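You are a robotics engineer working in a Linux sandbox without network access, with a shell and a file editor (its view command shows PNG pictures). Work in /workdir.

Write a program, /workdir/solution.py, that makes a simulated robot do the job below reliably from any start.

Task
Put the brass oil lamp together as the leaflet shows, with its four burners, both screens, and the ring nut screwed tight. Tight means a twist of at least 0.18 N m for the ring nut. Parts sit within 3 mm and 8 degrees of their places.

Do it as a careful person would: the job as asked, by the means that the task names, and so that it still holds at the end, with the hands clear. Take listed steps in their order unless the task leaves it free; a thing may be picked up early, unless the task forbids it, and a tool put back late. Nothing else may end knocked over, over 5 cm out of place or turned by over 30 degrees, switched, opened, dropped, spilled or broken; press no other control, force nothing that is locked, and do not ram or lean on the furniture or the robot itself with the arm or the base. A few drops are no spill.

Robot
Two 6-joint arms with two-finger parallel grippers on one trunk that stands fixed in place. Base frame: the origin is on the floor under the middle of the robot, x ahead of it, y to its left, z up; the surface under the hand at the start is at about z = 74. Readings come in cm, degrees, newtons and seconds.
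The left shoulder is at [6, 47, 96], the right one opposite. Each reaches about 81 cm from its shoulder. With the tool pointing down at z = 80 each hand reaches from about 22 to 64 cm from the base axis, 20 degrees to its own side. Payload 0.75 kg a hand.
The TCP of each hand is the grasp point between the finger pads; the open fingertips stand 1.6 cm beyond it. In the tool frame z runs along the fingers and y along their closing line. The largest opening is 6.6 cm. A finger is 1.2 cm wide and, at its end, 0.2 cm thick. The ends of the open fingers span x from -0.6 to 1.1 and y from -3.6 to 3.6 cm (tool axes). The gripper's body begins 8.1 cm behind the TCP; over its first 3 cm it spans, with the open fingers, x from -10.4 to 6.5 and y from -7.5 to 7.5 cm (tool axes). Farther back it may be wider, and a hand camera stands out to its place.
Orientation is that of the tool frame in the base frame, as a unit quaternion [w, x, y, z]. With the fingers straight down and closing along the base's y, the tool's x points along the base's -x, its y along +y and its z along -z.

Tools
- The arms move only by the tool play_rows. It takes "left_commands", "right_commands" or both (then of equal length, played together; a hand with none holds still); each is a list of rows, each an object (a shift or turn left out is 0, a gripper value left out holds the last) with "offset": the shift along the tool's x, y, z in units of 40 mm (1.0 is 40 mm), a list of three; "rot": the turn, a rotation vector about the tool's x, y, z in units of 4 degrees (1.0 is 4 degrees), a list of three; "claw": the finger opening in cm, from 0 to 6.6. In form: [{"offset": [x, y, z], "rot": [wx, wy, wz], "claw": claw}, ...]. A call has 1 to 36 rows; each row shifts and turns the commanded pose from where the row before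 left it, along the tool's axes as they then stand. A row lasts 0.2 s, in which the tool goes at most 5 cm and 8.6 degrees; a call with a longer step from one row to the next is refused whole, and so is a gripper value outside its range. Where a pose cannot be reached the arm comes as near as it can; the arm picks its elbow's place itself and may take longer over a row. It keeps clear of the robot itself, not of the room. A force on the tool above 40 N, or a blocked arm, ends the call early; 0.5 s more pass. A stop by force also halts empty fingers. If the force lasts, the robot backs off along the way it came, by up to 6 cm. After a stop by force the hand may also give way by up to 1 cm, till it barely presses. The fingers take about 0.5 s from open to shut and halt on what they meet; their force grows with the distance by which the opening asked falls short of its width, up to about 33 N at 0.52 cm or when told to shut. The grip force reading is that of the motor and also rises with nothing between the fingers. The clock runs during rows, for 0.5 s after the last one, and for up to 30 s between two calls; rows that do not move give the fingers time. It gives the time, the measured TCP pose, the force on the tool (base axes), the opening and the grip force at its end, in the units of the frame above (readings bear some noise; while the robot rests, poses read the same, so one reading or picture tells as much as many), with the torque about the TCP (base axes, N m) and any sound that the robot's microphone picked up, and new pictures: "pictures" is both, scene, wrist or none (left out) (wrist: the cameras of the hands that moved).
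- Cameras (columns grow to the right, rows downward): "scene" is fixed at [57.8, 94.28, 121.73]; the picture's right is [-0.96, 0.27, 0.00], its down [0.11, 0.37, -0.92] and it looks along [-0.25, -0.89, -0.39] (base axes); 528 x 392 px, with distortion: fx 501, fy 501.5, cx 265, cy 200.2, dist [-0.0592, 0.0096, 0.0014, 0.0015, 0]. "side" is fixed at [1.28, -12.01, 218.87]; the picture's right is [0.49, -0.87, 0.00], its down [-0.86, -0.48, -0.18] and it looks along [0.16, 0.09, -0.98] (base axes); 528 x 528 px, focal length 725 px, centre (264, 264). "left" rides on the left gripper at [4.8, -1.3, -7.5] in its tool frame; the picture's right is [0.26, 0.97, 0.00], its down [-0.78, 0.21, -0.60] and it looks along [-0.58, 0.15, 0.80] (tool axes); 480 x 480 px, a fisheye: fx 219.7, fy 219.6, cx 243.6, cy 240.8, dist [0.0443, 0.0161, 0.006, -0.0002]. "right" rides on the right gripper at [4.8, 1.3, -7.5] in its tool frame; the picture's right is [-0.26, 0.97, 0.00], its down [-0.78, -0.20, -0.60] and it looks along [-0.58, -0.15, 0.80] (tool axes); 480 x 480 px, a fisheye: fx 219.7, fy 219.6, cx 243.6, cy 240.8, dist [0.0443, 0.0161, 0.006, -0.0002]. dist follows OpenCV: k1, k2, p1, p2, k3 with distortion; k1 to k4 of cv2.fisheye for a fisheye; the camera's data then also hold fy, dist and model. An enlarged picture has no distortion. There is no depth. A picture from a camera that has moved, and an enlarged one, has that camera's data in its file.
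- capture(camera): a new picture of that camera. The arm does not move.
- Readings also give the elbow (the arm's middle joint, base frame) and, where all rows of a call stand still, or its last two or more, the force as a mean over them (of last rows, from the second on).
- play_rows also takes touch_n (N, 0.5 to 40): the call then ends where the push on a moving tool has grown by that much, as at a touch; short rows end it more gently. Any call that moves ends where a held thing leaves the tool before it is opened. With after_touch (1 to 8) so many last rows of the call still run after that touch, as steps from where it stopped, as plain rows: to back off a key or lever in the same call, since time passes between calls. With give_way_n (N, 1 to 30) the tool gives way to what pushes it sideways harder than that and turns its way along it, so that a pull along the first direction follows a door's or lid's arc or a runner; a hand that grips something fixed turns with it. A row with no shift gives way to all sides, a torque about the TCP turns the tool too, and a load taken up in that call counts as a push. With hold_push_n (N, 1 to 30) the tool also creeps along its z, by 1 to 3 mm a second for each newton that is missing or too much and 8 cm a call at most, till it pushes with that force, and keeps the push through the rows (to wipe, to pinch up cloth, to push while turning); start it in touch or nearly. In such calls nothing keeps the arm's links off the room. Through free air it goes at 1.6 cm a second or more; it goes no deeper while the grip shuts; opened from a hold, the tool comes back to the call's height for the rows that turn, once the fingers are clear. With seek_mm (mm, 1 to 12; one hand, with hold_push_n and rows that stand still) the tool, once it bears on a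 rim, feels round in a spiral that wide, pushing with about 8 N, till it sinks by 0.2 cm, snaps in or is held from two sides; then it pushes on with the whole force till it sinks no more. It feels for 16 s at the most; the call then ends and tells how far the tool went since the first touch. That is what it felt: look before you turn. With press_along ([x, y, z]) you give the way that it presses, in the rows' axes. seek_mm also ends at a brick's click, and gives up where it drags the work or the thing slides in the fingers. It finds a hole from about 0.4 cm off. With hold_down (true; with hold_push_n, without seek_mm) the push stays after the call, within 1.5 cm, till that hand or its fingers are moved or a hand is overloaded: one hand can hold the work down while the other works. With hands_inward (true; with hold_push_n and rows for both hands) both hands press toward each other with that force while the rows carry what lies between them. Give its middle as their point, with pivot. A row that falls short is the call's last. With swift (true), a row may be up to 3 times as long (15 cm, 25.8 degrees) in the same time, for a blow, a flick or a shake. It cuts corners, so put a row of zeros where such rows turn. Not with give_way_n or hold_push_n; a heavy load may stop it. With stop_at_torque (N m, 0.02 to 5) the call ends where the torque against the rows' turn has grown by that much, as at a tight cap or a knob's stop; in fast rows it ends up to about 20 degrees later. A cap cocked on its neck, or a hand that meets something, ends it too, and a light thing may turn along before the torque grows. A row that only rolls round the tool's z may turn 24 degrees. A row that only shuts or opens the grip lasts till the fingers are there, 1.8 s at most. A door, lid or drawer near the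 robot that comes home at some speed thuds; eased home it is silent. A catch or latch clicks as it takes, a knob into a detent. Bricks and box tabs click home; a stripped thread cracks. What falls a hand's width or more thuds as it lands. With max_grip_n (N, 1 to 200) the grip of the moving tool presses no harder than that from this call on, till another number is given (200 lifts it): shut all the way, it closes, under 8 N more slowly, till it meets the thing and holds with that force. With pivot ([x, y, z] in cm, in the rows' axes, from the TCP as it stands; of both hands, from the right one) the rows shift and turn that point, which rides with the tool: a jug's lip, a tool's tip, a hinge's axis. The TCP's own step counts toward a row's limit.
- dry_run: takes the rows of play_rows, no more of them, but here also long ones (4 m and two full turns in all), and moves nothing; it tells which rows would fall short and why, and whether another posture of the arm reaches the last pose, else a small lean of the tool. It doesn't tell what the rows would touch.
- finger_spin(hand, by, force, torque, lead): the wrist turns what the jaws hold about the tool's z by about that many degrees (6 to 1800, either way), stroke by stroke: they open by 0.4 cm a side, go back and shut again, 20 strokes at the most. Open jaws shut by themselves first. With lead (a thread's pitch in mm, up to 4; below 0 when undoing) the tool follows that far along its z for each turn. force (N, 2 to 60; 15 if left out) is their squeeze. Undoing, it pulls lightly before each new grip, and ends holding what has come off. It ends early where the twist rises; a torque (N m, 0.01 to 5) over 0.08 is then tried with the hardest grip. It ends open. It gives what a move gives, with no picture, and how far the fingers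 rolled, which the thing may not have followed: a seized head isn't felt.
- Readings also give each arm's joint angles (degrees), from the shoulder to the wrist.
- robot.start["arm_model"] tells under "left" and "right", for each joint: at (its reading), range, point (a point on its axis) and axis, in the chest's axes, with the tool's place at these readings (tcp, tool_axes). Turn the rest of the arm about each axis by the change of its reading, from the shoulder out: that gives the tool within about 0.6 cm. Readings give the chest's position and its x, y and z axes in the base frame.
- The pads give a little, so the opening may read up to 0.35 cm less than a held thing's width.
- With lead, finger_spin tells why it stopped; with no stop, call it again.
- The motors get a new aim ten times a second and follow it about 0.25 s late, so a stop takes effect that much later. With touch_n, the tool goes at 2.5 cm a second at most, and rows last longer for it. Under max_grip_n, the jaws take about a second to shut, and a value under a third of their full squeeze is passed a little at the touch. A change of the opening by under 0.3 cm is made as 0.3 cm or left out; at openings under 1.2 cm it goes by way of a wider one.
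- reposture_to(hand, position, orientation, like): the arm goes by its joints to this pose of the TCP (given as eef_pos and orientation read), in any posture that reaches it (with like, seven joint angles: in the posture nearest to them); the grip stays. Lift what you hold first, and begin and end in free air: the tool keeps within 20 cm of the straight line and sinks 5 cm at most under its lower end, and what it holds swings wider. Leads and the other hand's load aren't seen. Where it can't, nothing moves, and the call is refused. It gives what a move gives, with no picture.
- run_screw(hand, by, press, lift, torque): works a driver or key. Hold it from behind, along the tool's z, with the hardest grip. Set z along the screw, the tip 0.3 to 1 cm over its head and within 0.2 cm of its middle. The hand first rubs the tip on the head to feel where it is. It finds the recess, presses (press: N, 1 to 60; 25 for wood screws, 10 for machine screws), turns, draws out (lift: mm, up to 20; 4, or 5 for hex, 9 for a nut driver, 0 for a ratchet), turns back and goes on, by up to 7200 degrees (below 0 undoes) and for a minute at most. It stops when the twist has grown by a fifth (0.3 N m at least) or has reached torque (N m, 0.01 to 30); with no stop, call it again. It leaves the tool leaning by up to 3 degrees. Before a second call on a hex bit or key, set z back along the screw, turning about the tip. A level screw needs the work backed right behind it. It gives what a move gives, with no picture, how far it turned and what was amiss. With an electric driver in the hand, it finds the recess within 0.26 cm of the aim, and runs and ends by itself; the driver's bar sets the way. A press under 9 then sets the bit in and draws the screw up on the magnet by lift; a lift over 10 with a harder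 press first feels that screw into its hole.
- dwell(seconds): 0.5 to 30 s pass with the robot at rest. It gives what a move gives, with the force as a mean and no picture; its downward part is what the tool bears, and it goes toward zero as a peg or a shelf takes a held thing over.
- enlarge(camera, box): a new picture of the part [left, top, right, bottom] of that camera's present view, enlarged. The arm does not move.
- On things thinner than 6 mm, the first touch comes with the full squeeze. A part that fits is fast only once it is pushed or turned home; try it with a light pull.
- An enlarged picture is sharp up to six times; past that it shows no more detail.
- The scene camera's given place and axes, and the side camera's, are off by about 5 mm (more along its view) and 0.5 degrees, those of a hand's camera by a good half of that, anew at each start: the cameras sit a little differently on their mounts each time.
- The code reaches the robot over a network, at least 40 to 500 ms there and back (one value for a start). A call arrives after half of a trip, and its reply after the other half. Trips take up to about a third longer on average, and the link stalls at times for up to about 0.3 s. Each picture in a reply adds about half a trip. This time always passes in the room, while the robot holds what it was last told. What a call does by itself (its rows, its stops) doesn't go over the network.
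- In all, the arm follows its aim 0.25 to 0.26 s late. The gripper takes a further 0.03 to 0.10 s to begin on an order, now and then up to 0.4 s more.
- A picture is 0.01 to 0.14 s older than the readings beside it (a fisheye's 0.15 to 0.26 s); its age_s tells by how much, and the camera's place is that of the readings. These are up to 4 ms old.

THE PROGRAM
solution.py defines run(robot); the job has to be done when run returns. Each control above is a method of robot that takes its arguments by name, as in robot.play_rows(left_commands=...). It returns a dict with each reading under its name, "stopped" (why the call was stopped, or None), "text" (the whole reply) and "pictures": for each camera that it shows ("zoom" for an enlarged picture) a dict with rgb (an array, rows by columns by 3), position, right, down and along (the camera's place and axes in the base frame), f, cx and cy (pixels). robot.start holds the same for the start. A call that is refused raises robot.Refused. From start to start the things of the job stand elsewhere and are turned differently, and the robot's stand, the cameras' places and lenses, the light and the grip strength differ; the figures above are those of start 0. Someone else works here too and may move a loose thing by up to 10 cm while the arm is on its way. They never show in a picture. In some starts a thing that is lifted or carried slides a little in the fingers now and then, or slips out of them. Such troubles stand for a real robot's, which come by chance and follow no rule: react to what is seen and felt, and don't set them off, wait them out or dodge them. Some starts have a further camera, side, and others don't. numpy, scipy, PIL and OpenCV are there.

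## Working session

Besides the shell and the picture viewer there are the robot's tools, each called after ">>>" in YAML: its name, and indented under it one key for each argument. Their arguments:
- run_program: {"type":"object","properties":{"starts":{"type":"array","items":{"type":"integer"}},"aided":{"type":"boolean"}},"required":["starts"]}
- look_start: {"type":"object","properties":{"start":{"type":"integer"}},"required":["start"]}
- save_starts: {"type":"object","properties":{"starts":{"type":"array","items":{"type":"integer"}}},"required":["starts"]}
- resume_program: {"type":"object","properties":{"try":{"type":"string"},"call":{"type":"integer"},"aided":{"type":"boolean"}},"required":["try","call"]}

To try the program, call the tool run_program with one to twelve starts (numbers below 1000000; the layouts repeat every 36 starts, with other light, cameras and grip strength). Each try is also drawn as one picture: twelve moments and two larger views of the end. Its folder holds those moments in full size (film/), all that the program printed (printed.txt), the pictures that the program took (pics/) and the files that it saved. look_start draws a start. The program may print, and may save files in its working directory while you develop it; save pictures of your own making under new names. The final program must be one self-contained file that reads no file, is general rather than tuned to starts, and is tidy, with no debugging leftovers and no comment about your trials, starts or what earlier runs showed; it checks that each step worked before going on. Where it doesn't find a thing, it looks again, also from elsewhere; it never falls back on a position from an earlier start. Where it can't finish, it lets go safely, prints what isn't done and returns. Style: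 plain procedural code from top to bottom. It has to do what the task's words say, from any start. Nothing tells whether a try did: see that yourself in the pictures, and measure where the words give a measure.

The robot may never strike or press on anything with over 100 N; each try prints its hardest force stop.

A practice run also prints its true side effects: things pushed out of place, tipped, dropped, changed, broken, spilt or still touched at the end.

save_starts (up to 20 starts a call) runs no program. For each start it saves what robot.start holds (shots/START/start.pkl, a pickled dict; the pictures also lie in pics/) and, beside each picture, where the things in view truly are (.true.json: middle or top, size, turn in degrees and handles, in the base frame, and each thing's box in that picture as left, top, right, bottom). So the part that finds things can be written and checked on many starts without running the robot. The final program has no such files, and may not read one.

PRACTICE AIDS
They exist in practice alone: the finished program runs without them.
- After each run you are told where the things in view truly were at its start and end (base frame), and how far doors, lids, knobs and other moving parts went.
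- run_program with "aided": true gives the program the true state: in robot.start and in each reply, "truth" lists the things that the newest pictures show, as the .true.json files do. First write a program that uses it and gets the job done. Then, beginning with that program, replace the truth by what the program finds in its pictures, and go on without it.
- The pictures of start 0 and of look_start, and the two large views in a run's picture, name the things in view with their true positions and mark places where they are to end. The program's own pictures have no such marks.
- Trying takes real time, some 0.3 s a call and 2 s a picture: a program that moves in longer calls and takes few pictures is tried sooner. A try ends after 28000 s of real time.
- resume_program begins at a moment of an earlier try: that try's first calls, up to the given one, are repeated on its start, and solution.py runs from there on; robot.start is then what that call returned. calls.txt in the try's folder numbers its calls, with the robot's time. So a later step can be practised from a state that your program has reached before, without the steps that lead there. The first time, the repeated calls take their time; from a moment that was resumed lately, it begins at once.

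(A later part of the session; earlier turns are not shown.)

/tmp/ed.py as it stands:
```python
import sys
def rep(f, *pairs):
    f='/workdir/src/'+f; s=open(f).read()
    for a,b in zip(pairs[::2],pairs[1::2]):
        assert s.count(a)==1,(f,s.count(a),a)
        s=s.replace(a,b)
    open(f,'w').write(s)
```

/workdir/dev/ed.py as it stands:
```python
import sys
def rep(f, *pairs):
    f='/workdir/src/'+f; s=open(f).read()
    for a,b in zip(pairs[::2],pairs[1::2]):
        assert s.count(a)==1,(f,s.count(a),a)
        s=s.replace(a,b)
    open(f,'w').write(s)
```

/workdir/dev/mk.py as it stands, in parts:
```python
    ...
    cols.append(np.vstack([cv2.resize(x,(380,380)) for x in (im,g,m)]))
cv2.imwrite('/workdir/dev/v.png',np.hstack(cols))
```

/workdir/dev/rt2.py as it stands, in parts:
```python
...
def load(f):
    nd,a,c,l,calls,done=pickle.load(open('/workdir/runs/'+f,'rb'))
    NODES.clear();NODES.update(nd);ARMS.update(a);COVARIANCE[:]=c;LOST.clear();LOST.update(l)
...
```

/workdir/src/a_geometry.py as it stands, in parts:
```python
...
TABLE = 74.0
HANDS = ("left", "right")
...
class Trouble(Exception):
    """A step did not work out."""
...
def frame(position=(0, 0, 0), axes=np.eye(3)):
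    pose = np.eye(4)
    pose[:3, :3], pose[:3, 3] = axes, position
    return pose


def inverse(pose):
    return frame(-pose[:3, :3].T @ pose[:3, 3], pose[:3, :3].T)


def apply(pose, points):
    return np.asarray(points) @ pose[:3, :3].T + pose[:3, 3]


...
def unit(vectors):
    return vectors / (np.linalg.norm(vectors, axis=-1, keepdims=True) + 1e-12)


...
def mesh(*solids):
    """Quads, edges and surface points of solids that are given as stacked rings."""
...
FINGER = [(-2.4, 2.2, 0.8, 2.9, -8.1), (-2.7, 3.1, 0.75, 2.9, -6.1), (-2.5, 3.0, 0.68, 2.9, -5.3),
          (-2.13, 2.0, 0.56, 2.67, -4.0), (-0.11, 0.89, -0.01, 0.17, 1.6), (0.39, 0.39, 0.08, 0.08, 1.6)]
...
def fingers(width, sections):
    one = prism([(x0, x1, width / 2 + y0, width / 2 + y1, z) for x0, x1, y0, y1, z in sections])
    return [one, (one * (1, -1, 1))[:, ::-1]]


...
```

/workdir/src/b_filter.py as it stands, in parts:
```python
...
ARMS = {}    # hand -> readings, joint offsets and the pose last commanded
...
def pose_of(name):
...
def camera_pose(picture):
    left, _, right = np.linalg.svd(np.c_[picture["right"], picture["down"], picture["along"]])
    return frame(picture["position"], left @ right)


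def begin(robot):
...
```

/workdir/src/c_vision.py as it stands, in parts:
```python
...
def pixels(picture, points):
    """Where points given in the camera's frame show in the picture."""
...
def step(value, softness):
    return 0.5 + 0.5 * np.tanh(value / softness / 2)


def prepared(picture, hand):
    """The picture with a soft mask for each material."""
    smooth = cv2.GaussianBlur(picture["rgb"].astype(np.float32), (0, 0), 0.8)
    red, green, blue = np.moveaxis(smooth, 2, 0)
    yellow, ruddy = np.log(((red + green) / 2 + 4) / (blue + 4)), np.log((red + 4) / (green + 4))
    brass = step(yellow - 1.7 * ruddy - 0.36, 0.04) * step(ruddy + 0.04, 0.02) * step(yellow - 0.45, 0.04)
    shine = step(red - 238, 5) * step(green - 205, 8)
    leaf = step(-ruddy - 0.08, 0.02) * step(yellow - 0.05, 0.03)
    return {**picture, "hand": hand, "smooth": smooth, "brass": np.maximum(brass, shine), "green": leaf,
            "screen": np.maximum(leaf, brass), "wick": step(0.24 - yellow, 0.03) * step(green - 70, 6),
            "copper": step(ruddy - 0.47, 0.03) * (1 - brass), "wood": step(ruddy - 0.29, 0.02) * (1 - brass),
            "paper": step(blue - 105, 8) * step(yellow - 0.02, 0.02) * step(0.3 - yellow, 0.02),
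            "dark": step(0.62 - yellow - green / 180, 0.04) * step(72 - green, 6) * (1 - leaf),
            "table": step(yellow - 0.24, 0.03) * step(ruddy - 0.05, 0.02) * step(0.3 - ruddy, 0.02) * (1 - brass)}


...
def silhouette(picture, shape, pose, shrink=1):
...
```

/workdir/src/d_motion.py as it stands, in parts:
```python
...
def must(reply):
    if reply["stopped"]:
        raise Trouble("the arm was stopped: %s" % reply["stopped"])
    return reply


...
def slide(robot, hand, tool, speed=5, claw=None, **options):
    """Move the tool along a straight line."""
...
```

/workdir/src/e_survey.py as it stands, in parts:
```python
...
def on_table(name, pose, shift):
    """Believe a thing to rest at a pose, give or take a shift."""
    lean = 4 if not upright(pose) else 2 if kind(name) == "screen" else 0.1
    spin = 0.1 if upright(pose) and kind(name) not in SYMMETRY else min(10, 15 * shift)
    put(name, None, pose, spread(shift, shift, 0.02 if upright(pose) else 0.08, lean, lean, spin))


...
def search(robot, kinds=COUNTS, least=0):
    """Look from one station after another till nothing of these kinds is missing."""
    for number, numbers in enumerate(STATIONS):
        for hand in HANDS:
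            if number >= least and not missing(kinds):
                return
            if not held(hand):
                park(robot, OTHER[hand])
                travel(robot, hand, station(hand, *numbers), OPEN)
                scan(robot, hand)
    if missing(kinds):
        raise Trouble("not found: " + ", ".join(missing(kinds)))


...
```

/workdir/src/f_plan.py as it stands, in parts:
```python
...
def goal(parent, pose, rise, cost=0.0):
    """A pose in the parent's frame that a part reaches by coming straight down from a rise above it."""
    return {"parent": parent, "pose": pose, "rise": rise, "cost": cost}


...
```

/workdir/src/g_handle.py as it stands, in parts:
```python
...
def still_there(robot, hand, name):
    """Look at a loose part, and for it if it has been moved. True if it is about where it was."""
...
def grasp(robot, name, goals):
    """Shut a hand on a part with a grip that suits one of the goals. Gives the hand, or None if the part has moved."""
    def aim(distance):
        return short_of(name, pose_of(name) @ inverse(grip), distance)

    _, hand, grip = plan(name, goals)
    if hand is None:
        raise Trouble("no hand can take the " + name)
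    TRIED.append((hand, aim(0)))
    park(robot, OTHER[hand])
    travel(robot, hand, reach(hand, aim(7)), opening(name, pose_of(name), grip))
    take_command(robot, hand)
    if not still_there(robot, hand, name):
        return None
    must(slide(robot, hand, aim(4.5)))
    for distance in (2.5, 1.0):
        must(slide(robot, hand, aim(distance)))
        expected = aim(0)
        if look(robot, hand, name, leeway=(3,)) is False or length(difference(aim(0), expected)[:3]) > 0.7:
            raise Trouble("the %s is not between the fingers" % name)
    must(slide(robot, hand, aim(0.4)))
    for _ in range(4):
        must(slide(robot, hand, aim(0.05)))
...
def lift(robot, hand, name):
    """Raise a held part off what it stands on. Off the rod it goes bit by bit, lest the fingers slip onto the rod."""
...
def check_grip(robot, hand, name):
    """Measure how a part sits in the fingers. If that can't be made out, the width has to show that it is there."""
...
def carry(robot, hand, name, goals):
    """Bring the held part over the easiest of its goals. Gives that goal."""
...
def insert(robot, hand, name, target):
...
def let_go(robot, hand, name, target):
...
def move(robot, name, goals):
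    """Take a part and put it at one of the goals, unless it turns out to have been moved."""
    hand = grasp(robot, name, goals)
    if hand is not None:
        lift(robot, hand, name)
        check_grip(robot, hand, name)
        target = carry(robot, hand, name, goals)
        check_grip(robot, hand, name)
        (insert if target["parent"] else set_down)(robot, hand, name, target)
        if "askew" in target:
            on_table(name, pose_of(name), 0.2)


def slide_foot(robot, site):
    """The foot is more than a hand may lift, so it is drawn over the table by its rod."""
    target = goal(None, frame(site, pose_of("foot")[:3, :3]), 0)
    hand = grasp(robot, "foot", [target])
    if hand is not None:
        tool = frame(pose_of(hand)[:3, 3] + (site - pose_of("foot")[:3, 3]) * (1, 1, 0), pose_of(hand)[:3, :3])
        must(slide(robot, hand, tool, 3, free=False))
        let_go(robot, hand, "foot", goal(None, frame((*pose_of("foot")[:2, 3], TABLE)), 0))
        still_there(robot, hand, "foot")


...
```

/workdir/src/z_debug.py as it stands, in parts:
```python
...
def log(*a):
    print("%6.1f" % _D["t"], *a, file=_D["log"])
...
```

```bash
cd /workdir; cat > dev/wb.py <<'E'
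import sys,glob,os,cv2,json,numpy as np,pickle
src=''.join(open(f).read() for f in sorted(glob.glob('/workdir/src/[a-c]_*.py')))
exec(src)
dirs={}
for d in sorted(glob.glob('runs/*_start*'))+glob.glob('shots/*'):
    if os.path.exists(d+'/pics/000_left.png') and os.path.exists(d+'/pics/000_scene.png'):
        k=int(d.split('start')[-1].split('/')[-1]); dirs.setdefault(k,d)
nom={h:camera_pose(json.load(open('start0/pics/000_%s.json'%h))) for h in HANDS}
tool={'left':frame([33.54,11.42,98.25],Rotation.from_quat([0,1,.006,-.004]).as_matrix()),'right':frame([32.53,-13.97,103.76],Rotation.from_quat([0,1,-.004,-.002]).as_matrix())}
out=[]
for k,d in sorted(dirs.items()):
    for h in HANDS:
        p=json.load(open(d+'/pics/000_%s.json'%h)); p['rgb']=cv2.imread(d+'/pics/000_%s.png'%h)[...,::-1]
        f=silhouette(p,mesh(*fingers(6.6,FINGER)),inverse(nom[h])@tool[h])
        core=cv2.erode(f,np.ones((21,21),np.uint8))>0; out_=cv2.dilate(f,np.ones((21,21),np.uint8))
        pts=np.array([(x,y,74) for x in range(32,58) for y in range(-40,41)],float)
        c=apply(inverse(camera_pose(p)),pts); c=c[unit(c)[:,2]>0.6]; u,v=pixels(p,c).round().astype(int).T
        ok=out_[v,u]==0; t=np.median(p['rgb'][v[ok],u[ok]],0)
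        px=p['rgb'][core].astype(float); fi=px[px.sum(1)>45].mean(0)
        ch=lambda c:(np.log(c[0]/c[1]),np.log(c[1]/c[2]),c[1])
        out.append((k,h=='right',*ch(t),*ch(fi),ok.sum()))
out=np.array(out); np.save('dev/wb.npy',out); np.set_printoptions(precision=2,suppress=True,linewidth=160)
print(len(out)); print(np.percentile(out[:,2:],[0,2,10,50,90,98,100],axis=0))
m=np.median(out,0)
for r in out:
    if abs(r[2]-m[2])>0.08 or abs(r[3]-m[3])>0.1 or abs(np.log(r[4]/m[4]))>0.35: print(r)
d=out[:,2:4]-out[:,5:7]; print('table-finger',d.mean(0),d.std(0),d.min(0),d.max(0))
E
python dev/wb.py
```

```text
246
[[   0.11    0.27   70.     -0.08    0.03   34.82  678.  ]
 [   0.13    0.29   77.8    -0.06    0.04   37.02  889.1 ]
 [   0.16    0.31   85.     -0.04    0.06   40.42  991.  ]
 [   0.19    0.38   95.      0.      0.1    44.8  1117.5 ]
 [   0.22    0.47  107.      0.04    0.13   50.98 1222.5 ]
 [   0.26    0.54  115.1     0.07    0.16   53.84 1268.1 ]
 [   0.53    0.58  125.      0.37    0.37   57.63 1286.  ]]
[  2.     0.     0.22   0.48 108.5    0.06   0.14  44.8  972.  ]
[  15.      0.      0.18    0.5    94.     -0.      0.11   42.33 1057.  ]
[  17.      0.      0.2     0.48  105.5     0.04    0.08   48.5  1198.  ]
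[  20.      1.      0.14    0.27  107.     -0.04    0.04   46.71 1143.  ]
[  23.      0.      0.17    0.51  113.      0.02    0.15   53.86 1117.  ]
[  28.      0.      0.23    0.58   80.      0.05    0.1    37.47 1060.  ]
[  30.      0.      0.2     0.48   97.      0.04    0.11   41.34 1223.  ]
[ 31.     0.     0.19   0.51  97.     0.02   0.13  44.71 991.  ]
[  37.      0.      0.18    0.56   93.      0.04    0.13   41.88 1044.  ]
[ 39.     1.     0.27   0.38  89.     0.03   0.13  44.41 985.  ]
[  40.      0.      0.16    0.51   90.     -0.01    0.09   44.61 1165.  ]
[  53.      0.      0.23    0.54  103.      0.07    0.12   47.71 1094.  ]
[  60.      1.      0.33    0.44   91.5     0.16    0.19   41.74 1044.  ]
[  64.      0.      0.17    0.54   89.     -0.02    0.08   41.66 1221.  ]
[  67.      0.      0.21    0.54   91.      0.03    0.13   40.91 1191.  ]
[  73.      0.      0.17    0.49   83.      0.      0.15   40.43 1166.  ]
[  76.      0.      0.22    0.52   89.      0.04    0.11   44.69 1109.  ]
[  83.      1.      0.28    0.38  104.      0.1     0.13   49.77 1185.  ]
[  86.      1.      0.53    0.53   83.      0.37    0.37   42.59 1135.  ]
[  89.      0.      0.15    0.56   96.     -0.03    0.11   42.15 1078.  ]
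[1003.      0.      0.22    0.54   82.      0.04    0.11   38.92 1188.  ]
[1007.      0.      0.19    0.51   90.      0.02    0.1    42.64 1219.  ]
[2002.      0.      0.24    0.53   97.      0.07    0.18   47.81 1256.  ]
[2003.      0.      0.21    0.5    89.      0.05    0.12   41.45 1193.  ]
[2005.      1.      0.15    0.27   96.     -0.04    0.04   46.67 1082.  ]
[2015.      0.      0.2     0.51   97.      0.02    0.1    45.93 1021.  ]
[2019.      0.      0.27    0.51   73.      0.08    0.12   39.95 1149.  ]
table-finger [0.19 0.29] [0.02 0.06] [0.14 0.16] [0.25 0.48]
```

```bash
cd /workdir/src; python - <<'E'
import sys; sys.path.insert(0,'/workdir/dev')
from ed import rep
rep('c_vision.py',
'''def prepared(picture, hand):
    """The picture with a soft mask for each material."""
    smooth = cv2.GaussianBlur(picture["rgb"].astype(np.float32), (0, 0), 0.8)
''','''def white_balance(picture, hand):
    """The gains for red, green and blue that take a camera's colour cast off the grey of its own fingers."""
    view = inverse(pose_of("camera " + hand)) @ pose_of(hand)
    core = cv2.erode(silhouette(picture, mesh(*fingers(ARMS[hand]["width"], FINGER)), view), np.ones((21, 21), np.uint8))
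    grey = picture["rgb"][core > 0].mean(0)
    cast = np.log(grey / grey[1] / (1, 1, 0.905))
    return np.exp(np.clip(cast, -0.03, 0.03) - cast).astype(np.float32)


def prepared(picture, hand):
    """The picture with its colours balanced, and a soft mask for each material."""
    raw = cv2.GaussianBlur(picture["rgb"].astype(np.float32), (0, 0), 0.8)
    smooth = raw * ARMS[hand]["gains"]
    smooth = np.where(raw > 250, smooth.max(2, keepdims=True), smooth)   # a channel at its limit is the brightest
''')
rep('e_survey.py',
'''    for hand in HANDS:
        tool = pose_of(hand)
''','''    for hand in HANDS:
        ARMS[hand]["gains"] = white_balance(ARMS[hand]["lens"], hand)
        tool = pose_of(hand)
''')
rep('g_handle.py',
'''    """Shut a hand on a part with a grip that suits one of the goals. Gives the hand, or None if the part has moved."""''',
'''    """Shut a hand on a part with a grip that suits one of the goals. Gives the hand."""''',
'''    if not still_there(robot, hand, name):
        return None
''','''    if not still_there(robot, hand, name):
        raise Trouble("the %s is not where it was seen" % name)
''',
'''    """Take a part and put it at one of the goals, unless it turns out to have been moved."""
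    hand = grasp(robot, name, goals)
    if hand is not None:
        lift(robot, hand, name)
        check_grip(robot, hand, name)
        target = carry(robot, hand, name, goals)
        check_grip(robot, hand, name)
        (insert if target["parent"] else set_down)(robot, hand, name, target)
        if "askew" in target:
            on_table(name, pose_of(name), 0.2)
''','''    """Take a part and put it at one of the goals."""
    hand = grasp(robot, name, goals)
    lift(robot, hand, name)
    check_grip(robot, hand, name)
    target = carry(robot, hand, name, goals)
    check_grip(robot, hand, name)
    (insert if target["parent"] else set_down)(robot, hand, name, target)
    if "askew" in target:
        on_table(name, pose_of(name), 0.2)
''',
'''    target = goal(None, frame(site, pose_of("foot")[:3, :3]), 0)
    hand = grasp(robot, "foot", [target])
    if hand is not None:
        tool = frame(pose_of(hand)[:3, 3] + (site - pose_of("foot")[:3, 3]) * (1, 1, 0), pose_of(hand)[:3, :3])
        must(slide(robot, hand, tool, 3, free=False))
        let_go(robot, hand, "foot", goal(None, frame((*pose_of("foot")[:2, 3], TABLE)), 0))
        still_there(robot, hand, "foot")
''','''    hand = grasp(robot, "foot", [goal(None, frame(site, pose_of("foot")[:3, :3]), 0)])
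    tool = frame(pose_of(hand)[:3, 3] + (site - pose_of("foot")[:3, 3]) * (1, 1, 0), pose_of(hand)[:3, :3])
    must(slide(robot, hand, tool, 3, free=False))
    let_go(robot, hand, "foot", goal(None, frame((*pose_of("foot")[:2, 3], TABLE)), 0))
    still_there(robot, hand, "foot")
''')
E
cd ..; python - <<'E'
import glob,re
for f in sorted(glob.glob('runs/04[14]_*/log.txt')+glob.glob('runs/038_*/log.txt')):
    if '86' in f: continue
    L=open(f).read().split('== work_on')
    n=[b.split('> grasp ')[1].split('\n')[0] for b in L if '> grasp' in b and 'jaws' not in b and 'TROUBLE' not in b]
    if n: print(f[5:16],n)
E
grep -n -B14 -A3 "== TROUBLE" runs/044_start84/log.txt | grep -v -E "^\S+\s+\S+ <" | cut -c1-200
```

```text
038_start57 ['stem']
038_start60 ['burner 4', 'burner 4']
038_start62 ['font']
038_start63 ['dish']
038_start64 ['spacer']
041_start68 ['foot']
041_start72 ['dish']
044_start84 ['font']
044_start89 ['font']
480- 316.0 == work_on font cpu 69
481- 316.0 > move font
482- 316.0 > grasp font
483- 341.0   move right call 197 [ 29.96 -41.78 105.9 ] az -0 tilt 10 miss [-0.01  0.19 -0.02] 0.0 F [2.7, 1.5, -5.1] w 6.61
484- 345.7   move left call 198 [69.77 24.13 86.22] az -15 tilt 40 miss [0.04 0.05 0.07] 0.2 F [-9.1, 3.2, 2.5] w 6.41
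485- 345.7 > take_command left
486- 346.7   fit f182 pic 117 left font: e0.76 f0.97 s0.2 n202
487- 346.7      -> font at [70.07 23.86 74.  ] moved [-0.04 -0.05 -0.  ] [ 0.   -0.   -0.03] true [69.8, 24.2, 76.1] yaw 76.0 tilt 0 err [ 0.27 -0.34 -0.  ]
488- 349.3   move left call 201 [69.72 24.04 83.54] az -16 tilt 40 miss [ 0.04  0.07 -0.05] 0.4 F [3.8, -0.4, 3.5] w 6.41
489- 351.2   move left call 202 [69.65 23.97 81.63] az -15 tilt 40 miss [-0.03  0.    0.04] 0.2 F [2.5, -0.4, 3.1] w 6.41
490- 351.2   fit f183 pic 118 left font: e0.18 f0.20 s3.3 n318 BAD
491- 351.2   fit f184 pic 118 left font: e0.20 f0.23 s1.0 n306 BAD
494: 351.2 == TROUBLE the font is not between the fingers
495- 351.2 > free_hand left
496- 353.4   jaws left 6.6 -> 6.41 0.1 [5.4, -1.9, -0.5]
497- 355.8   move left call 205 [67.26 24.69 84.87] az -14 tilt 40 miss [0.12 0.04 0.27] 0.3 F [16.7, -5.4, -3.7] w 6.41
--
523- 411.7      -> font at [67.43 14.98 74.  ] moved [ 0.04 -0.11  0.  ] [-0.   -0.01 -0.32] true [67.2, 15.4, 76.1] yaw 74.0 tilt 0 err [ 0.23 -0.42 -0.  ]
524- 414.2   move left call 218 [66.94 15.07 83.55] az -15 tilt 45 miss [-0.   -0.05 -0.  ] 0.1 F [3.1, -2.4, 3.1] w 6.41
525- 416.0   move left call 219 [66.86 15.06 81.51] az -16 tilt 45 miss [-0.09 -0.06 -0.05] 0.3 F [1.3, -0.6, 4.0] w 6.41
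526- 416.0   fit f189 pic 124 left font: e0.80 f0.96 s0.4 n318
527- 416.0      -> font at [67.42 14.99 74.  ] moved [-0.01  0.01  0.  ] [-0.01 -0.01  0.02] true [67.2, 15.4, 76.1] yaw 74.0 tilt 0 err [ 0.22 -0.41 -0.  ]
528- 418.4   move left call 221 [66.95 15.17 80.12] az -15 tilt 45 miss [0.02 0.04 0.06] 0.2 F [-11.5, 6.0, 5.0] w 6.41
529- 418.4   fit f190 pic 125 left font: e0.78 f0.93 s0.3 n157
530- 418.4      -> font at [67.42 14.98 74.  ] moved [ 0. -0.  0.] [ 0.   -0.    0.02] true [67.2, 15.4, 76.1] yaw 74.0 tilt 0 err [ 0.22 -0.42 -0.  ]
531- 420.3   move left call 223 [66.94 15.16 79.44] az -15 tilt 45 miss [ 0.01  0.05 -0.02] 0.2 F [-12.2, 6.6, 4.6] w 6.41
532- 421.5   move left call 224 [66.9  15.09 79.02] az -15 tilt 45 miss [-0.04 -0.02 -0.08] 0.3 F [-12.5, 7.9, 5.0] w 6.41
533- 423.2   jaws left 0 -> 4.38 25.3 [-7.3, 5.0, 4.9]
534- 426.3 STOPPED stopped in row 12 (left hand): the force on the tool passed its limit at 40 N (the readings are from after the stop); the commanded pose is now the measured one
535- 426.3   move left call 226 [62.01 17.88 79.14] az -16 tilt 42 miss [-0.07  0.04 -3.94] 2.6 F [-11.6, 7.1, 1.3] w 4.38
537: 426.3 == TROUBLE the arm was stopped: stopped in row 12 (left hand): the force on the tool passed its limit at 40 N (the readings are from after the stop); the commanded pose is now the measured 
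538- 426.3 > free_hand left
539- 429.1 > take_command left
540- 430.2   move left call 228 [62.31 17.69 85.01] az -16 tilt 45 miss [ 0.8  -0.61  1.82] 2.5 F [13.0, -7.0, -11.6] w 4.38
```

```bash
cd /workdir/runs/044_start88; awk '/> insert .* dish/{f=1} f{print} /== TROUBLE/{exit}' log.txt | grep -E "compare|off |watch|BAD|move|none" | cut -c1-135 | head -90
```

```text
 263.4 > watch right False
 268.2   move right call 162 [ 21.02 -10.22  99.35] az 15 tilt 55 miss [0.03 0.05 0.03] 0.2 F [0.0, 1.2, 5.0] w 6.59
 268.2      -> stem at [34.55 -5.33 76.54] moved [ 0.01 -0.   -0.01] [-0.19 -0.18 -0.  ] true [34.5, -5.2, 78.8] yaw -122.0 tilt 0 err 
 268.2      -> foot at [34.53 -5.34 74.  ] moved [-0.02  0.    0.  ] [-0.03 -0.01 -0.  ] true [34.5, -5.3, 84.5] yaw -100.0 tilt 0 err 
 268.2   fit f118 pic 98 right dish: e0.53 f0.52 s2.4 n210 BAD
 268.2      -> dish at [34.66 -5.37 98.19] moved [-0.    0.01 -0.02] [ 1.46  0.12 -0.  ] true [34.6, -5.2, 99.3] yaw -7.0 tilt 1 err [ 
 268.2   fit f121 pic 98 right stem: none
 268.2   fit f122 pic 99 left stem: none
 268.2      -> foot at [34.52 -5.32 74.  ] moved [-0.01  0.02  0.  ] [-0.01  0.   -0.  ] true [34.5, -5.3, 84.5] yaw -100.0 tilt 0 err 
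 268.2   fit f124 pic 99 left foot: none
 268.2   compare dish 0.173
 271.9   move left call 167 [34.51 -4.79 99.34] az -89 tilt 45 miss [ 0.   -0.06  0.12] 0.3 F [-0.9, -0.1, 1.2] w 2.63
 271.9      -> dish at [34.59 -5.18 96.56] moved [ 0.06  0.19 -0.06] [ 0.01 -0.22  0.06] true [34.5, -5.1, 97.8] yaw -7.0 tilt 0 err [ 
 271.9      -> dish at [34.59 -5.18 96.56] moved [ 0. -0.  0.] [0.1  0.04 0.02] true [34.5, -5.1, 97.8] yaw -7.0 tilt 0 err [ 0.09 -0.0
 271.9   fit f127 pic 100 right stem: none
 271.9   fit f128 pic 101 left stem: none
 271.9      -> foot at [34.53 -5.35 74.  ] moved [ 0.   -0.01  0.  ] [-0.  0. -0.] true [34.5, -5.3, 84.5] yaw -100.0 tilt 0 err [ 0.02
 271.9   fit f130 pic 101 left foot: none
 271.9   compare dish 0.134
 274.1   move left call 170 [34.56 -4.78 98.64] az -90 tilt 46 miss [0.04 0.   0.08] 0.3 F [-0.1, 0.3, 1.2] w 2.63
 274.1      -> dish at [34.61 -5.33 95.93] moved [ 0.05  0.02 -0.01] [ 0.05 -0.08  0.01] true [34.5, -5.3, 97.2] yaw -8.0 tilt 0 err [ 
 274.1      -> dish at [34.61 -5.33 95.93] moved [ 0. -0.  0.] [0.04 0.02 0.01] true [34.5, -5.3, 97.2] yaw -8.0 tilt 0 err [ 0.11 -0.0
 274.1   fit f133 pic 102 right stem: none
 274.1   fit f134 pic 103 left stem: none
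 274.1      -> foot at [34.53 -5.34 74.  ] moved [-0.  0.  0.] [-0.  0. -0.] true [34.5, -5.3, 84.5] yaw -100.0 tilt 0 err [ 0.02 -0.03
 274.1   fit f136 pic 103 left foot: none
 274.1   compare dish 0.118
 276.1   move left call 173 [34.64 -4.75 98.2 ] az -89 tilt 46 miss [0.13 0.02 0.04] 0.4 F [2.8, -2.1, 2.6] w 2.63
 276.1      -> dish at [34.7  -5.33 95.49] moved [ 0.04  0.   -0.01] [-0.08 -0.04  0.01] true [34.5, -5.3, 96.7] yaw -7.0 tilt 0 err [ 
 276.1      -> dish at [34.7  -5.33 95.49] moved [0. 0. 0.] [0.04 0.02 0.  ] true [34.5, -5.3, 96.7] yaw -7.0 tilt 0 err [ 0.19 -0.02 -
 276.1   fit f139 pic 104 right stem: none
 276.1   fit f140 pic 105 left stem: none
 276.1      -> foot at [34.53 -5.34 74.  ] moved [-0. -0.  0.] [-0.  0. -0.] true [34.5, -5.3, 84.5] yaw -100.0 tilt 0 err [ 0.02 -0.02
 276.1   fit f142 pic 105 left foot: none
 276.1   compare dish 0.111
 276.1   off dish [ 0.17  0.   14.44] [-0.31 -0.11  0.27]
 278.5   move left call 176 [34.37 -4.88 99.35] az -89 tilt 46 miss [-0.13 -0.11  0.03] 0.1 F [1.5, -1.1, -9.9] w 2.63
 278.5      -> dish at [34.4  -5.45 96.64] moved [0.01 0.   0.  ] [-0.03 -0.04 -0.  ] true [34.2, -5.4, 97.9] yaw -8.0 tilt 0 err [ 0.2
 278.5      -> dish at [34.4  -5.45 96.64] moved [ 0. -0.  0.] [0.03 0.02 0.  ] true [34.2, -5.4, 97.9] yaw -8.0 tilt 0 err [ 0.2  -0.0
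 278.5   fit f145 pic 106 right stem: none
 278.5   fit f146 pic 107 left stem: none
 278.5      -> foot at [34.53 -5.34 74.  ] moved [ 0. -0.  0.] [-0.  0. -0.] true [34.5, -5.3, 84.5] yaw -100.0 tilt 0 err [ 0.02 -0.02
 278.5   fit f148 pic 107 left foot: none
 278.5   compare dish 0.112
 278.5 > watch right True
 290.6   move right call 180 [ 42.72 -17.33  99.4 ] az 120 tilt 55 miss [-0.   -0.15  0.17] 0.3 F [2.2, 1.3, 4.6] w 6.59
 290.6      -> stem at [34.54 -5.29 76.56] moved [0.01 0.03 0.01] [ 0.02  0.05 -0.  ] true [34.5, -5.2, 78.8] yaw -122.0 tilt 0 err [ 0
 290.6      -> foot at [34.54 -5.31 74.  ] moved [ 0. -0.  0.] [-0.  0. -0.] true [34.5, -5.3, 84.5] yaw -100.0 tilt 0 err [0.04 0.   0
 290.6      -> dish at [34.29 -5.55 97.36] moved [-0.12 -0.02  0.01] [-0.17 -0.01 -0.03] true [34.2, -5.5, 98.6] yaw -8.0 tilt 1 err [ 
 290.6      -> dish at [34.29 -5.55 97.36] moved [0. 0. 0.] [0.07 0.02 0.01] true [34.2, -5.5, 98.6] yaw -8.0 tilt 1 err [ 0.08 -0.03 -
 290.6   fit f153 pic 110 right stem: none
 290.6   fit f154 pic 111 left stem: none
 290.6      -> foot at [34.58 -5.3  74.  ] moved [0.01 0.   0.  ] [-0.  0. -0.] true [34.5, -5.3, 84.5] yaw -100.0 tilt 0 err [0.07 0.0
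 290.6   fit f156 pic 111 left foot: none
 290.6   compare dish 0.068
 293.5   move left call 185 [34.41 -4.87 99.33] az -90 tilt 46 miss [-0.16 -0.14  0.12] 0.4 F [1.4, -1.5, 2.4] w 2.63
 293.5      -> dish at [34.37 -5.44 96.63] moved [-0.05  0.01  0.  ] [-0.11  0.01 -0.  ] true [34.4, -5.4, 97.8] yaw -8.0 tilt 0 err [-
 293.5      -> dish at [34.37 -5.44 96.63] moved [ 0. -0.  0.] [0.08 0.01 0.  ] true [34.4, -5.4, 97.8] yaw -8.0 tilt 0 err [-0.03 -0.0
 293.5   fit f159 pic 112 right stem: none
 293.5   fit f160 pic 113 left stem: none
 293.5      -> foot at [34.59 -5.3  74.  ] moved [-0. -0. -0.] [-0. -0.  0.] true [34.5, -5.3, 84.5] yaw -100.0 tilt 0 err [0.08 0.02 0
 293.5   fit f162 pic 113 left foot: none
 293.5   compare dish 0.074
 295.6   move left call 188 [34.55 -4.71 98.56] az -89 tilt 46 miss [-0.02  0.02 -0.  ] 0.1 F [1.7, -1.6, 2.4] w 2.63
 295.6      -> dish at [34.57 -5.25 95.83] moved [ 0.    0.03 -0.02] [-0.05  0.03  0.01] true [34.6, -5.3, 97.0] yaw -8.0 tilt 0 err [-
 295.6      -> dish at [34.57 -5.25 95.84] moved [ 0. -0.  0.] [0.06 0.01 0.  ] true [34.6, -5.3, 97.0] yaw -8.0 tilt 0 err [-0.03  0.0
 295.6   fit f165 pic 114 right stem: none
 295.6   fit f166 pic 115 left stem: none
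 295.6      -> foot at [34.6 -5.3 74. ] moved [-0. -0.  0.] [-0.  0. -0.] true [34.5, -5.3, 84.5] yaw -100.0 tilt 0 err [0.09 0.02 0.05
 295.6   fit f168 pic 115 left foot: none
 295.6   compare dish 0.080
 297.5   move left call 191 [34.66 -4.67 98.05] az -89 tilt 45 miss [ 0.08  0.06 -0.11] 0.4 F [-1.4, 1.2, -0.4] w 2.63
 297.5      -> dish at [34.66 -5.18 95.32] moved [-0.01  0.05 -0.02] [ 0.04 -0.    0.01] true [34.6, -5.3, 96.5] yaw -7.0 tilt 0 err [0
 297.5      -> dish at [34.66 -5.18 95.33] moved [ 0.   -0.    0.01] [ 0.02 -0.01  0.  ] true [34.6, -5.3, 96.5] yaw -7.0 tilt 0 err [0
 297.5   fit f171 pic 116 right stem: none
 297.5   fit f172 pic 117 left stem: none
 297.5      -> foot at [34.6  -5.29 74.  ] moved [0. 0. 0.] [-0.  0. -0.] true [34.5, -5.3, 84.5] yaw -100.0 tilt 0 err [0.09 0.02 0.05
 297.5   fit f174 pic 117 left foot: none
 297.5   compare dish 0.081
 297.5   off dish [ 0.06  0.1  14.28] [0.19 0.17 0.36]
 300.1   move left call 194 [34.61 -4.66 99.28] az -89 tilt 46 miss [0.02 0.07 0.07] 0.3 F [-0.1, 1.0, -9.2] w 2.63
 300.1      -> dish at [34.61 -5.23 96.59] moved [-0.02  0.    0.01] [-0.09  0.   -0.  ] true [34.6, -5.3, 97.8] yaw -8.0 tilt 0 err [ 
 300.1      -> dish at [34.61 -5.23 96.59] moved [ 0. -0.  0.] [0.04 0.01 0.  ] true [34.6, -5.3, 97.8] yaw -8.0 tilt 0 err [ 0.    0.0
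 300.1   fit f177 pic 118 right stem: none
 300.1   fit f178 pic 119 left stem: none
 300.1      -> foot at [34.6  -5.29 74.  ] moved [-0. -0.  0.] [-0.  0. -0.] true [34.5, -5.3, 84.5] yaw -100.0 tilt 0 err [0.1  0.02 0
 300.1   fit f180 pic 119 left foot: none
 300.1   compare dish 0.087
 302.3   move left call 197 [34.54 -4.67 98.57] az -89 tilt 45 miss [-0.05  0.06  0.02] 0.2 F [1.8, -1.7, 1.2] w 2.63
 302.3      -> dish at [34.56 -5.21 95.87] moved [-0.    0.02  0.01] [-0.06 -0.02  0.  ] true [34.6, -5.3, 97.1] yaw -8.0 tilt 0 err [-
```

```bash
cd /workdir/runs/044_start88; awk '/> insert .* dish/{f=1} f{print} /== work_on font/{exit}' log.txt | grep -E "compare|off |watch|TROUBLE|> " | grep -v -- "->" | cut -c1-90 | awk '{ if ($2=="compare") printf "%s ", $4; else print "\n"$0}' | grep -v "^$" | head -70
```

```text
 263.4 > insert left dish
 263.4 > watch right False
 268.2 > check_lamp right
0.173 0.134 0.118 0.111 
 276.1   off dish [ 0.17  0.   14.44] [-0.31 -0.11  0.27]
0.112 
 278.5 > watch right True
 290.6 > check_lamp right
0.068 0.074 0.080 0.081 
 297.5   off dish [ 0.06  0.1  14.28] [0.19 0.17 0.36]
0.087 0.089 0.089 
 304.2   off dish [-0.05  0.07 14.44] [ 0.21 -0.12  0.06]
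 304.2 > lower left dish
inf 
 306.7   off dish [ 0.07 -0.17 13.76] [-0.57  0.22 -0.02]
inf 
 311.0   off dish [-0.06 -0.28 13.26] [-0.91  0.22 -0.33]
inf 
 316.5   off dish [ 0.06 -1.05 12.7 ] [-4.56 -0.98  0.46]
 321.6 > watch right False
 332.6 > check_lamp right
inf inf inf inf 
 343.8   off dish [ 0.11  0.05 14.29] [0.07 0.11 0.09]
inf 
 347.3 > watch right True
 358.1 > check_lamp right
inf inf inf inf 
 369.0   off dish [-0.02  0.09 14.34] [0.15 0.06 0.12]
inf 
 372.6 > watch right True
 381.0 > check_lamp right
inf inf inf inf 
 392.8   off dish [ 0.07  0.01 14.42] [-0.02  0.1   0.2 ]
inf 
 396.6 > watch right True
 407.9 > check_lamp right
inf inf inf inf 
 418.7   off dish [ 0.11 -0.04 14.39] [ 0.24 -0.05 -0.01]
inf 
 422.5 > watch right True
 433.1 > check_lamp right
inf inf inf inf 
 445.1   off dish [-0.09  0.   14.49] [ 0.17  0.03 -0.03]
inf 
 449.2 > watch right True
 463.1 > check_lamp right
inf inf inf inf 
 475.4   off dish [-0.03 -0.08 14.47] [-0.19 -0.11 -0.31]
inf 
 479.5 > watch right True
 489.6 > check_lamp right
inf inf inf inf 
 501.6   off dish [-0.06 -0.03 14.38] [-0.1   0.23  0.26]
 501.6 < insert TROUBLE the dish can't be lined up
 501.6 < move TROUBLE the dish can't be lined up
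 501.6 == TROUBLE the dish can't be lined up
 501.6 > free_hand left
 505.5 > take_command left
 518.6 > set_down left dish
 524.1 > let_go left dish
 527.7 > move dish
 527.7 > grasp dish
 534.9 > take_command left
 554.3 > insert left dish
 554.3 > watch right False
 558.4 > check_lamp right
0.112 0.095 0.090 0.089 
 566.5   off dish [ 0.   -0.02 14.47] [-0.17  0.05 -0.01]
 566.5 > lower left dish
0.085 
```

```bash
cd /workdir/runs/044_start88; awk '$1>=304.2 && $1<=338' log.txt | cut -c1-200 | head -72
```

```text
 304.2   move left call 200 [34.53 -4.69 98.21] az -89 tilt 45 miss [-0.06  0.05  0.06] 0.2 F [1.0, -0.4, 1.7] w 2.63
 304.2   fit f187 pic 122 right dish: e0.65 f0.68 s0.9 n262
 304.2      -> dish at [34.55 -5.21 95.49] moved [-0.    0.02 -0.03] [-0.01 -0.01  0.  ] true [34.6, -5.3, 96.7] yaw -8.0 tilt 0 err [-0.06  0.09 -0.01]
 304.2   fit f188 pic 123 left dish: e0.74 f0.83 s0.4 n272
 304.2      -> dish at [34.55 -5.21 95.49] moved [ 0. -0.  0.] [0.04 0.   0.  ] true [34.6, -5.3, 96.7] yaw -8.0 tilt 0 err [-0.05  0.08 -0.01]
 304.2   fit f189 pic 122 right stem: none
 304.2   fit f190 pic 123 left stem: none
 304.2   fit f191 pic 122 right foot: e0.85 f0.99 s0.1 n128
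 304.2      -> foot at [34.61 -5.29 74.  ] moved [ 0.  0. -0.] [-0. -0.  0.] true [34.5, -5.3, 84.5] yaw -100.0 tilt 0 err [0.1  0.02 0.05]
 304.2   fit f192 pic 123 left foot: none
 304.2   compare dish 0.089
 304.2   off dish [-0.05  0.07 14.44] [ 0.21 -0.12  0.06]
 304.2 > lower left dish
 306.7   move left call 203 [34.67 -4.87 97.51] az -90 tilt 46 miss [ 0.07 -0.13  0.3 ] 0.6 F [0.2, 1.9, 4.9] w 2.63
 306.7   fit f193 pic 124 right dish: e0.39 f0.51 s1.4 n282 BAD
 306.7   fit f194 pic 124 right dish: e0.28 f0.39 s2.6 n253 BAD
 306.7   fit f195 pic 125 left dish: e0.50 f0.65 s3.8 n235 BAD
 306.7   fit f196 pic 125 left dish: e0.58 f0.78 s2.0 n155
 306.7   fit f197 pic 126 left dish: e0.25 f0.41 s2.0 n217 BAD
 306.7   fit f198 pic 126 left dish: e0.29 f0.40 s2.1 n208 BAD
 306.7   fit f199 pic 127 left dish: e0.23 f0.40 s2.3 n219 BAD
 306.7   fit f200 pic 127 left dish: e0.30 f0.41 s1.1 n208 BAD
 306.7   fit f201 pic 127 left dish: e0.29 f0.44 s0.9 n208 BAD
 306.7   compare dish inf
 306.7   off dish [ 0.07 -0.17 13.76] [-0.57  0.22 -0.02]
 311.0   move left call 208 [34.55 -4.96 97.  ] az -90 tilt 46 miss [-0.05 -0.23  0.7 ] 1.0 F [-2.9, 3.3, 4.1] w 2.59
 311.0   fit f202 pic 128 right dish: e0.23 f0.82 s0.6 n281 BAD
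 311.0   fit f203 pic 128 right dish: e0.25 f0.63 s6.3 n281 BAD
 311.0   fit f204 pic 129 left dish: e0.42 f0.83 s1.9 n138 BAD
 311.0   fit f205 pic 129 left dish: e0.46 f0.81 s2.9 n138 BAD
 311.0   fit f206 pic 130 left dish: e0.55 f0.81 s6.5 n190 BAD
 311.0   fit f207 pic 130 left dish: e0.22 f0.56 s4.6 n196 BAD
 311.0   fit f208 pic 131 left dish: e0.54 f0.82 s6.4 n190 BAD
 311.0   fit f209 pic 131 left dish: e0.08 f0.00 s16.1 n209 BAD
 311.0   fit f210 pic 131 left dish: e0.10 f0.00 s8.4 n158 BAD
 311.0   compare dish inf
 311.0   off dish [-0.06 -0.28 13.26] [-0.91  0.22 -0.33]
 316.5   move left call 213 [34.6  -5.57 96.4 ] az -88 tilt 50 miss [ 0.   -0.83  4.27] 4.7 F [-3.4, 6.4, 24.1] w 2.63
 316.5   fit f211 pic 132 right dish: e0.24 f0.73 s6.7 n293 BAD
 316.5   fit f212 pic 132 right dish: e0.27 f0.74 s5.6 n277 BAD
 316.5   fit f213 pic 133 left dish: e0.49 f1.00 s5.3 n125 BAD
 316.5   fit f214 pic 133 left dish: e0.55 f1.00 s4.3 n122
 316.5   fit f215 pic 134 left dish: e0.32 f0.50 s5.3 n210 BAD
 316.5   fit f216 pic 134 left dish: e0.18 f0.85 s7.4 n212 BAD
 316.5   fit f217 pic 135 left dish: e0.30 f0.71 s5.9 n216 BAD
 316.5   fit f218 pic 135 left dish: e0.08 f0.02 s15.7 n212 BAD
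 316.5   fit f219 pic 135 left dish: e0.11 f0.02 s8.2 n157 BAD
 316.5   compare dish inf
 316.5   off dish [ 0.06 -1.05 12.7 ] [-4.56 -0.98  0.46]
 321.6   move left call 218 [ 34.52  -5.74 100.46] az -89 tilt 50 miss [ 0.   -0.13  0.02] 0.3 F [-0.3, -0.5, -9.1] w 2.63
 321.6 > watch right False
 332.6   move right call 220 [ 21.03 -10.23  99.4 ] az 15 tilt 55 miss [-0.15 -0.05  0.07] 0.3 F [-1.6, 1.9, 4.8] w 6.59
 332.6 > check_lamp right
 332.6   fit f220 pic 136 right stem: e0.74 f0.97 s0.9 n221
 332.6      -> stem at [34.59 -5.28 76.54] moved [-0.01  0.   -0.  ] [-0.06 -0.09  0.  ] true [34.5, -5.2, 78.8] yaw -122.0 tilt 0 err [ 0.08 -0.07 -0.01]
 332.6   fit f221 pic 137 right foot: e0.82 f0.99 s1.3 n255
 332.6      -> foot at [34.56 -5.27 74.  ] moved [-0.04  0.02  0.  ] [-0.02 -0.01  0.  ] true [34.5, -5.3, 84.5] yaw -100.0 tilt 0 err [0.05 0.05 0.05]
 332.6   fit f222 pic 138 right dish: e0.35 f0.42 s1.9 n246 BAD
 332.6   fit f223 pic 138 right dish: e0.33 f0.51 s6.0 n178 BAD
 332.6   fit f224 pic 139 left dish: e0.31 f0.47 s2.1 n159 BAD
 332.6   fit f225 pic 139 left dish: e0.31 f0.44 s2.1 n163 BAD
 332.6   fit f226 pic 140 left dish: e0.28 f0.60 s4.6 n217 BAD
 332.6   fit f227 pic 140 left dish: e0.08 f0.00 s19.4 n72 BAD
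 332.6   fit f228 pic 141 left dish: e0.26 f0.60 s4.8 n216 BAD
 332.6   fit f229 pic 141 left dish: e0.24 f0.28 s15.8 n186 BAD
 332.6   fit f230 pic 141 left dish: e0.16 f0.10 s7.9 n153 BAD
 332.6   compare dish inf
 337.3   move left call 227 [34.63 -4.95 99.34] az -89 tilt 46 miss [ 0.09 -0.24  0.13] 0.6 F [-7.0, 8.6, -3.2] w 2.63
 337.3   fit f231 pic 142 right dish: e0.25 f0.46 s2.3 n214 BAD
 337.3   fit f232 pic 142 right dish: e0.25 f0.41 s1.6 n223 BAD
 337.3   fit f233 pic 143 left dish: e0.45 f0.74 s1.1 n231 BAD
 337.3   fit f234 pic 143 left dish: e0.12 f0.50 s11.6 n147 BAD
```

```bash
cd /workdir; cat > dev/mk2.py <<'E'
import sys,glob,os,cv2,json,pickle,numpy as np
src=''.join(open(f).read() for f in sorted(glob.glob('/workdir/src/[a-c]_*.py')))
exec(src)
class R: pass
gs=[]
for d in sorted(glob.glob('shots/*')):
    R.start=pickle.load(open(d+'/start.pkl','rb')); begin(R)
    gs+=[white_balance(ARMS[h]['lens'],h) for h in HANDS]
print(np.percentile(gs,[0,10,50,90,100],axis=0).round(3), gs[0].dtype)
run='044_start86'
p=json.load(open(f'runs/{run}/pics/000_right.json')); p['rgb']=cv2.imread(f'runs/{run}/pics/000_right.png')[...,::-1]
ARMS['right']['gains']=white_balance(p,'right'); print(ARMS['right']['gains'])
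fs=[f for f in sorted(glob.glob(f'/workdir/runs/{run}/pics/*.png'),key=lambda f:int(os.path.basename(f).split('_')[0])) if not os.path.basename(f).startswith('000')]
cols=[]
for f in [f'runs/{run}/pics/055_right.png',f'runs/{run}/pics/075_right.png',fs[225],fs[224]]:
    im=cv2.imread(f); p=prepared({'rgb':im[...,::-1]},'right'); print(p['smooth'].dtype)
    m=(np.dstack([np.maximum(p['wick'],p['paper'])*0.8,np.maximum(p['brass'],p['green']*0.5),np.maximum(p['copper'],p['table']*0.3)])*255).astype(np.uint8)
    cols.append(np.vstack([cv2.resize(x,(380,380)) for x in (im,np.clip(p['smooth'][...,::-1],0,255).astype(np.uint8),m)]))
cv2.imwrite('/workdir/dev/v.png',np.hstack(cols))
E
python dev/mk2.py
```

```text
[[0.945 1.    0.959]
 [0.99  1.    0.988]
 [1.    1.    1.   ]
 [1.01  1.    1.   ]
 [1.054 1.    1.073]] float32
[0.70924616 1.         1.274325  ]
float32
float32
float32
float32
```

View /workdir/dev/v.png

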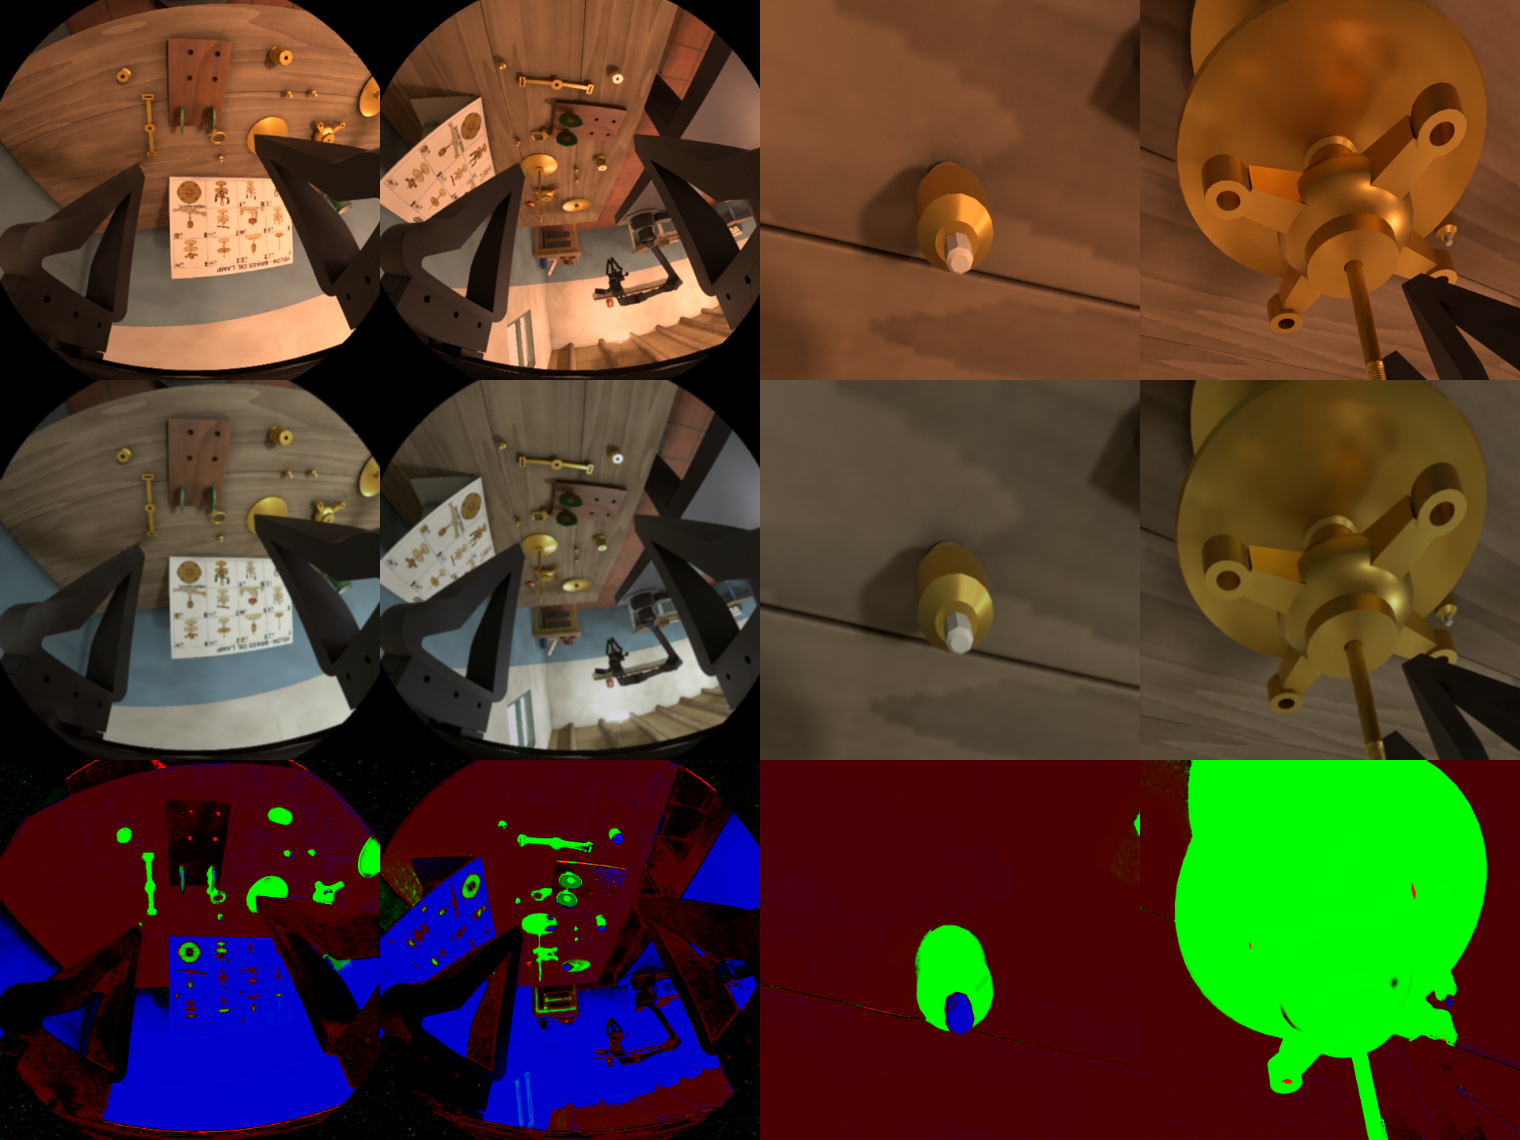

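```bash
cd /workdir/src; python - <<'E'
import sys; sys.path.insert(0,'/workdir/dev')
from ed import rep
rep('c_vision.py','''    shine = step(red - 238, 5) * step(green - 205, 8)
''','''    shine = step(np.maximum(red, raw[..., 0]) - 238, 5) * step(green - 205, 8)
''')
E
rm -rf /workdir/runs/044_start86/st_*.pkl
```

```text
(no output)
```

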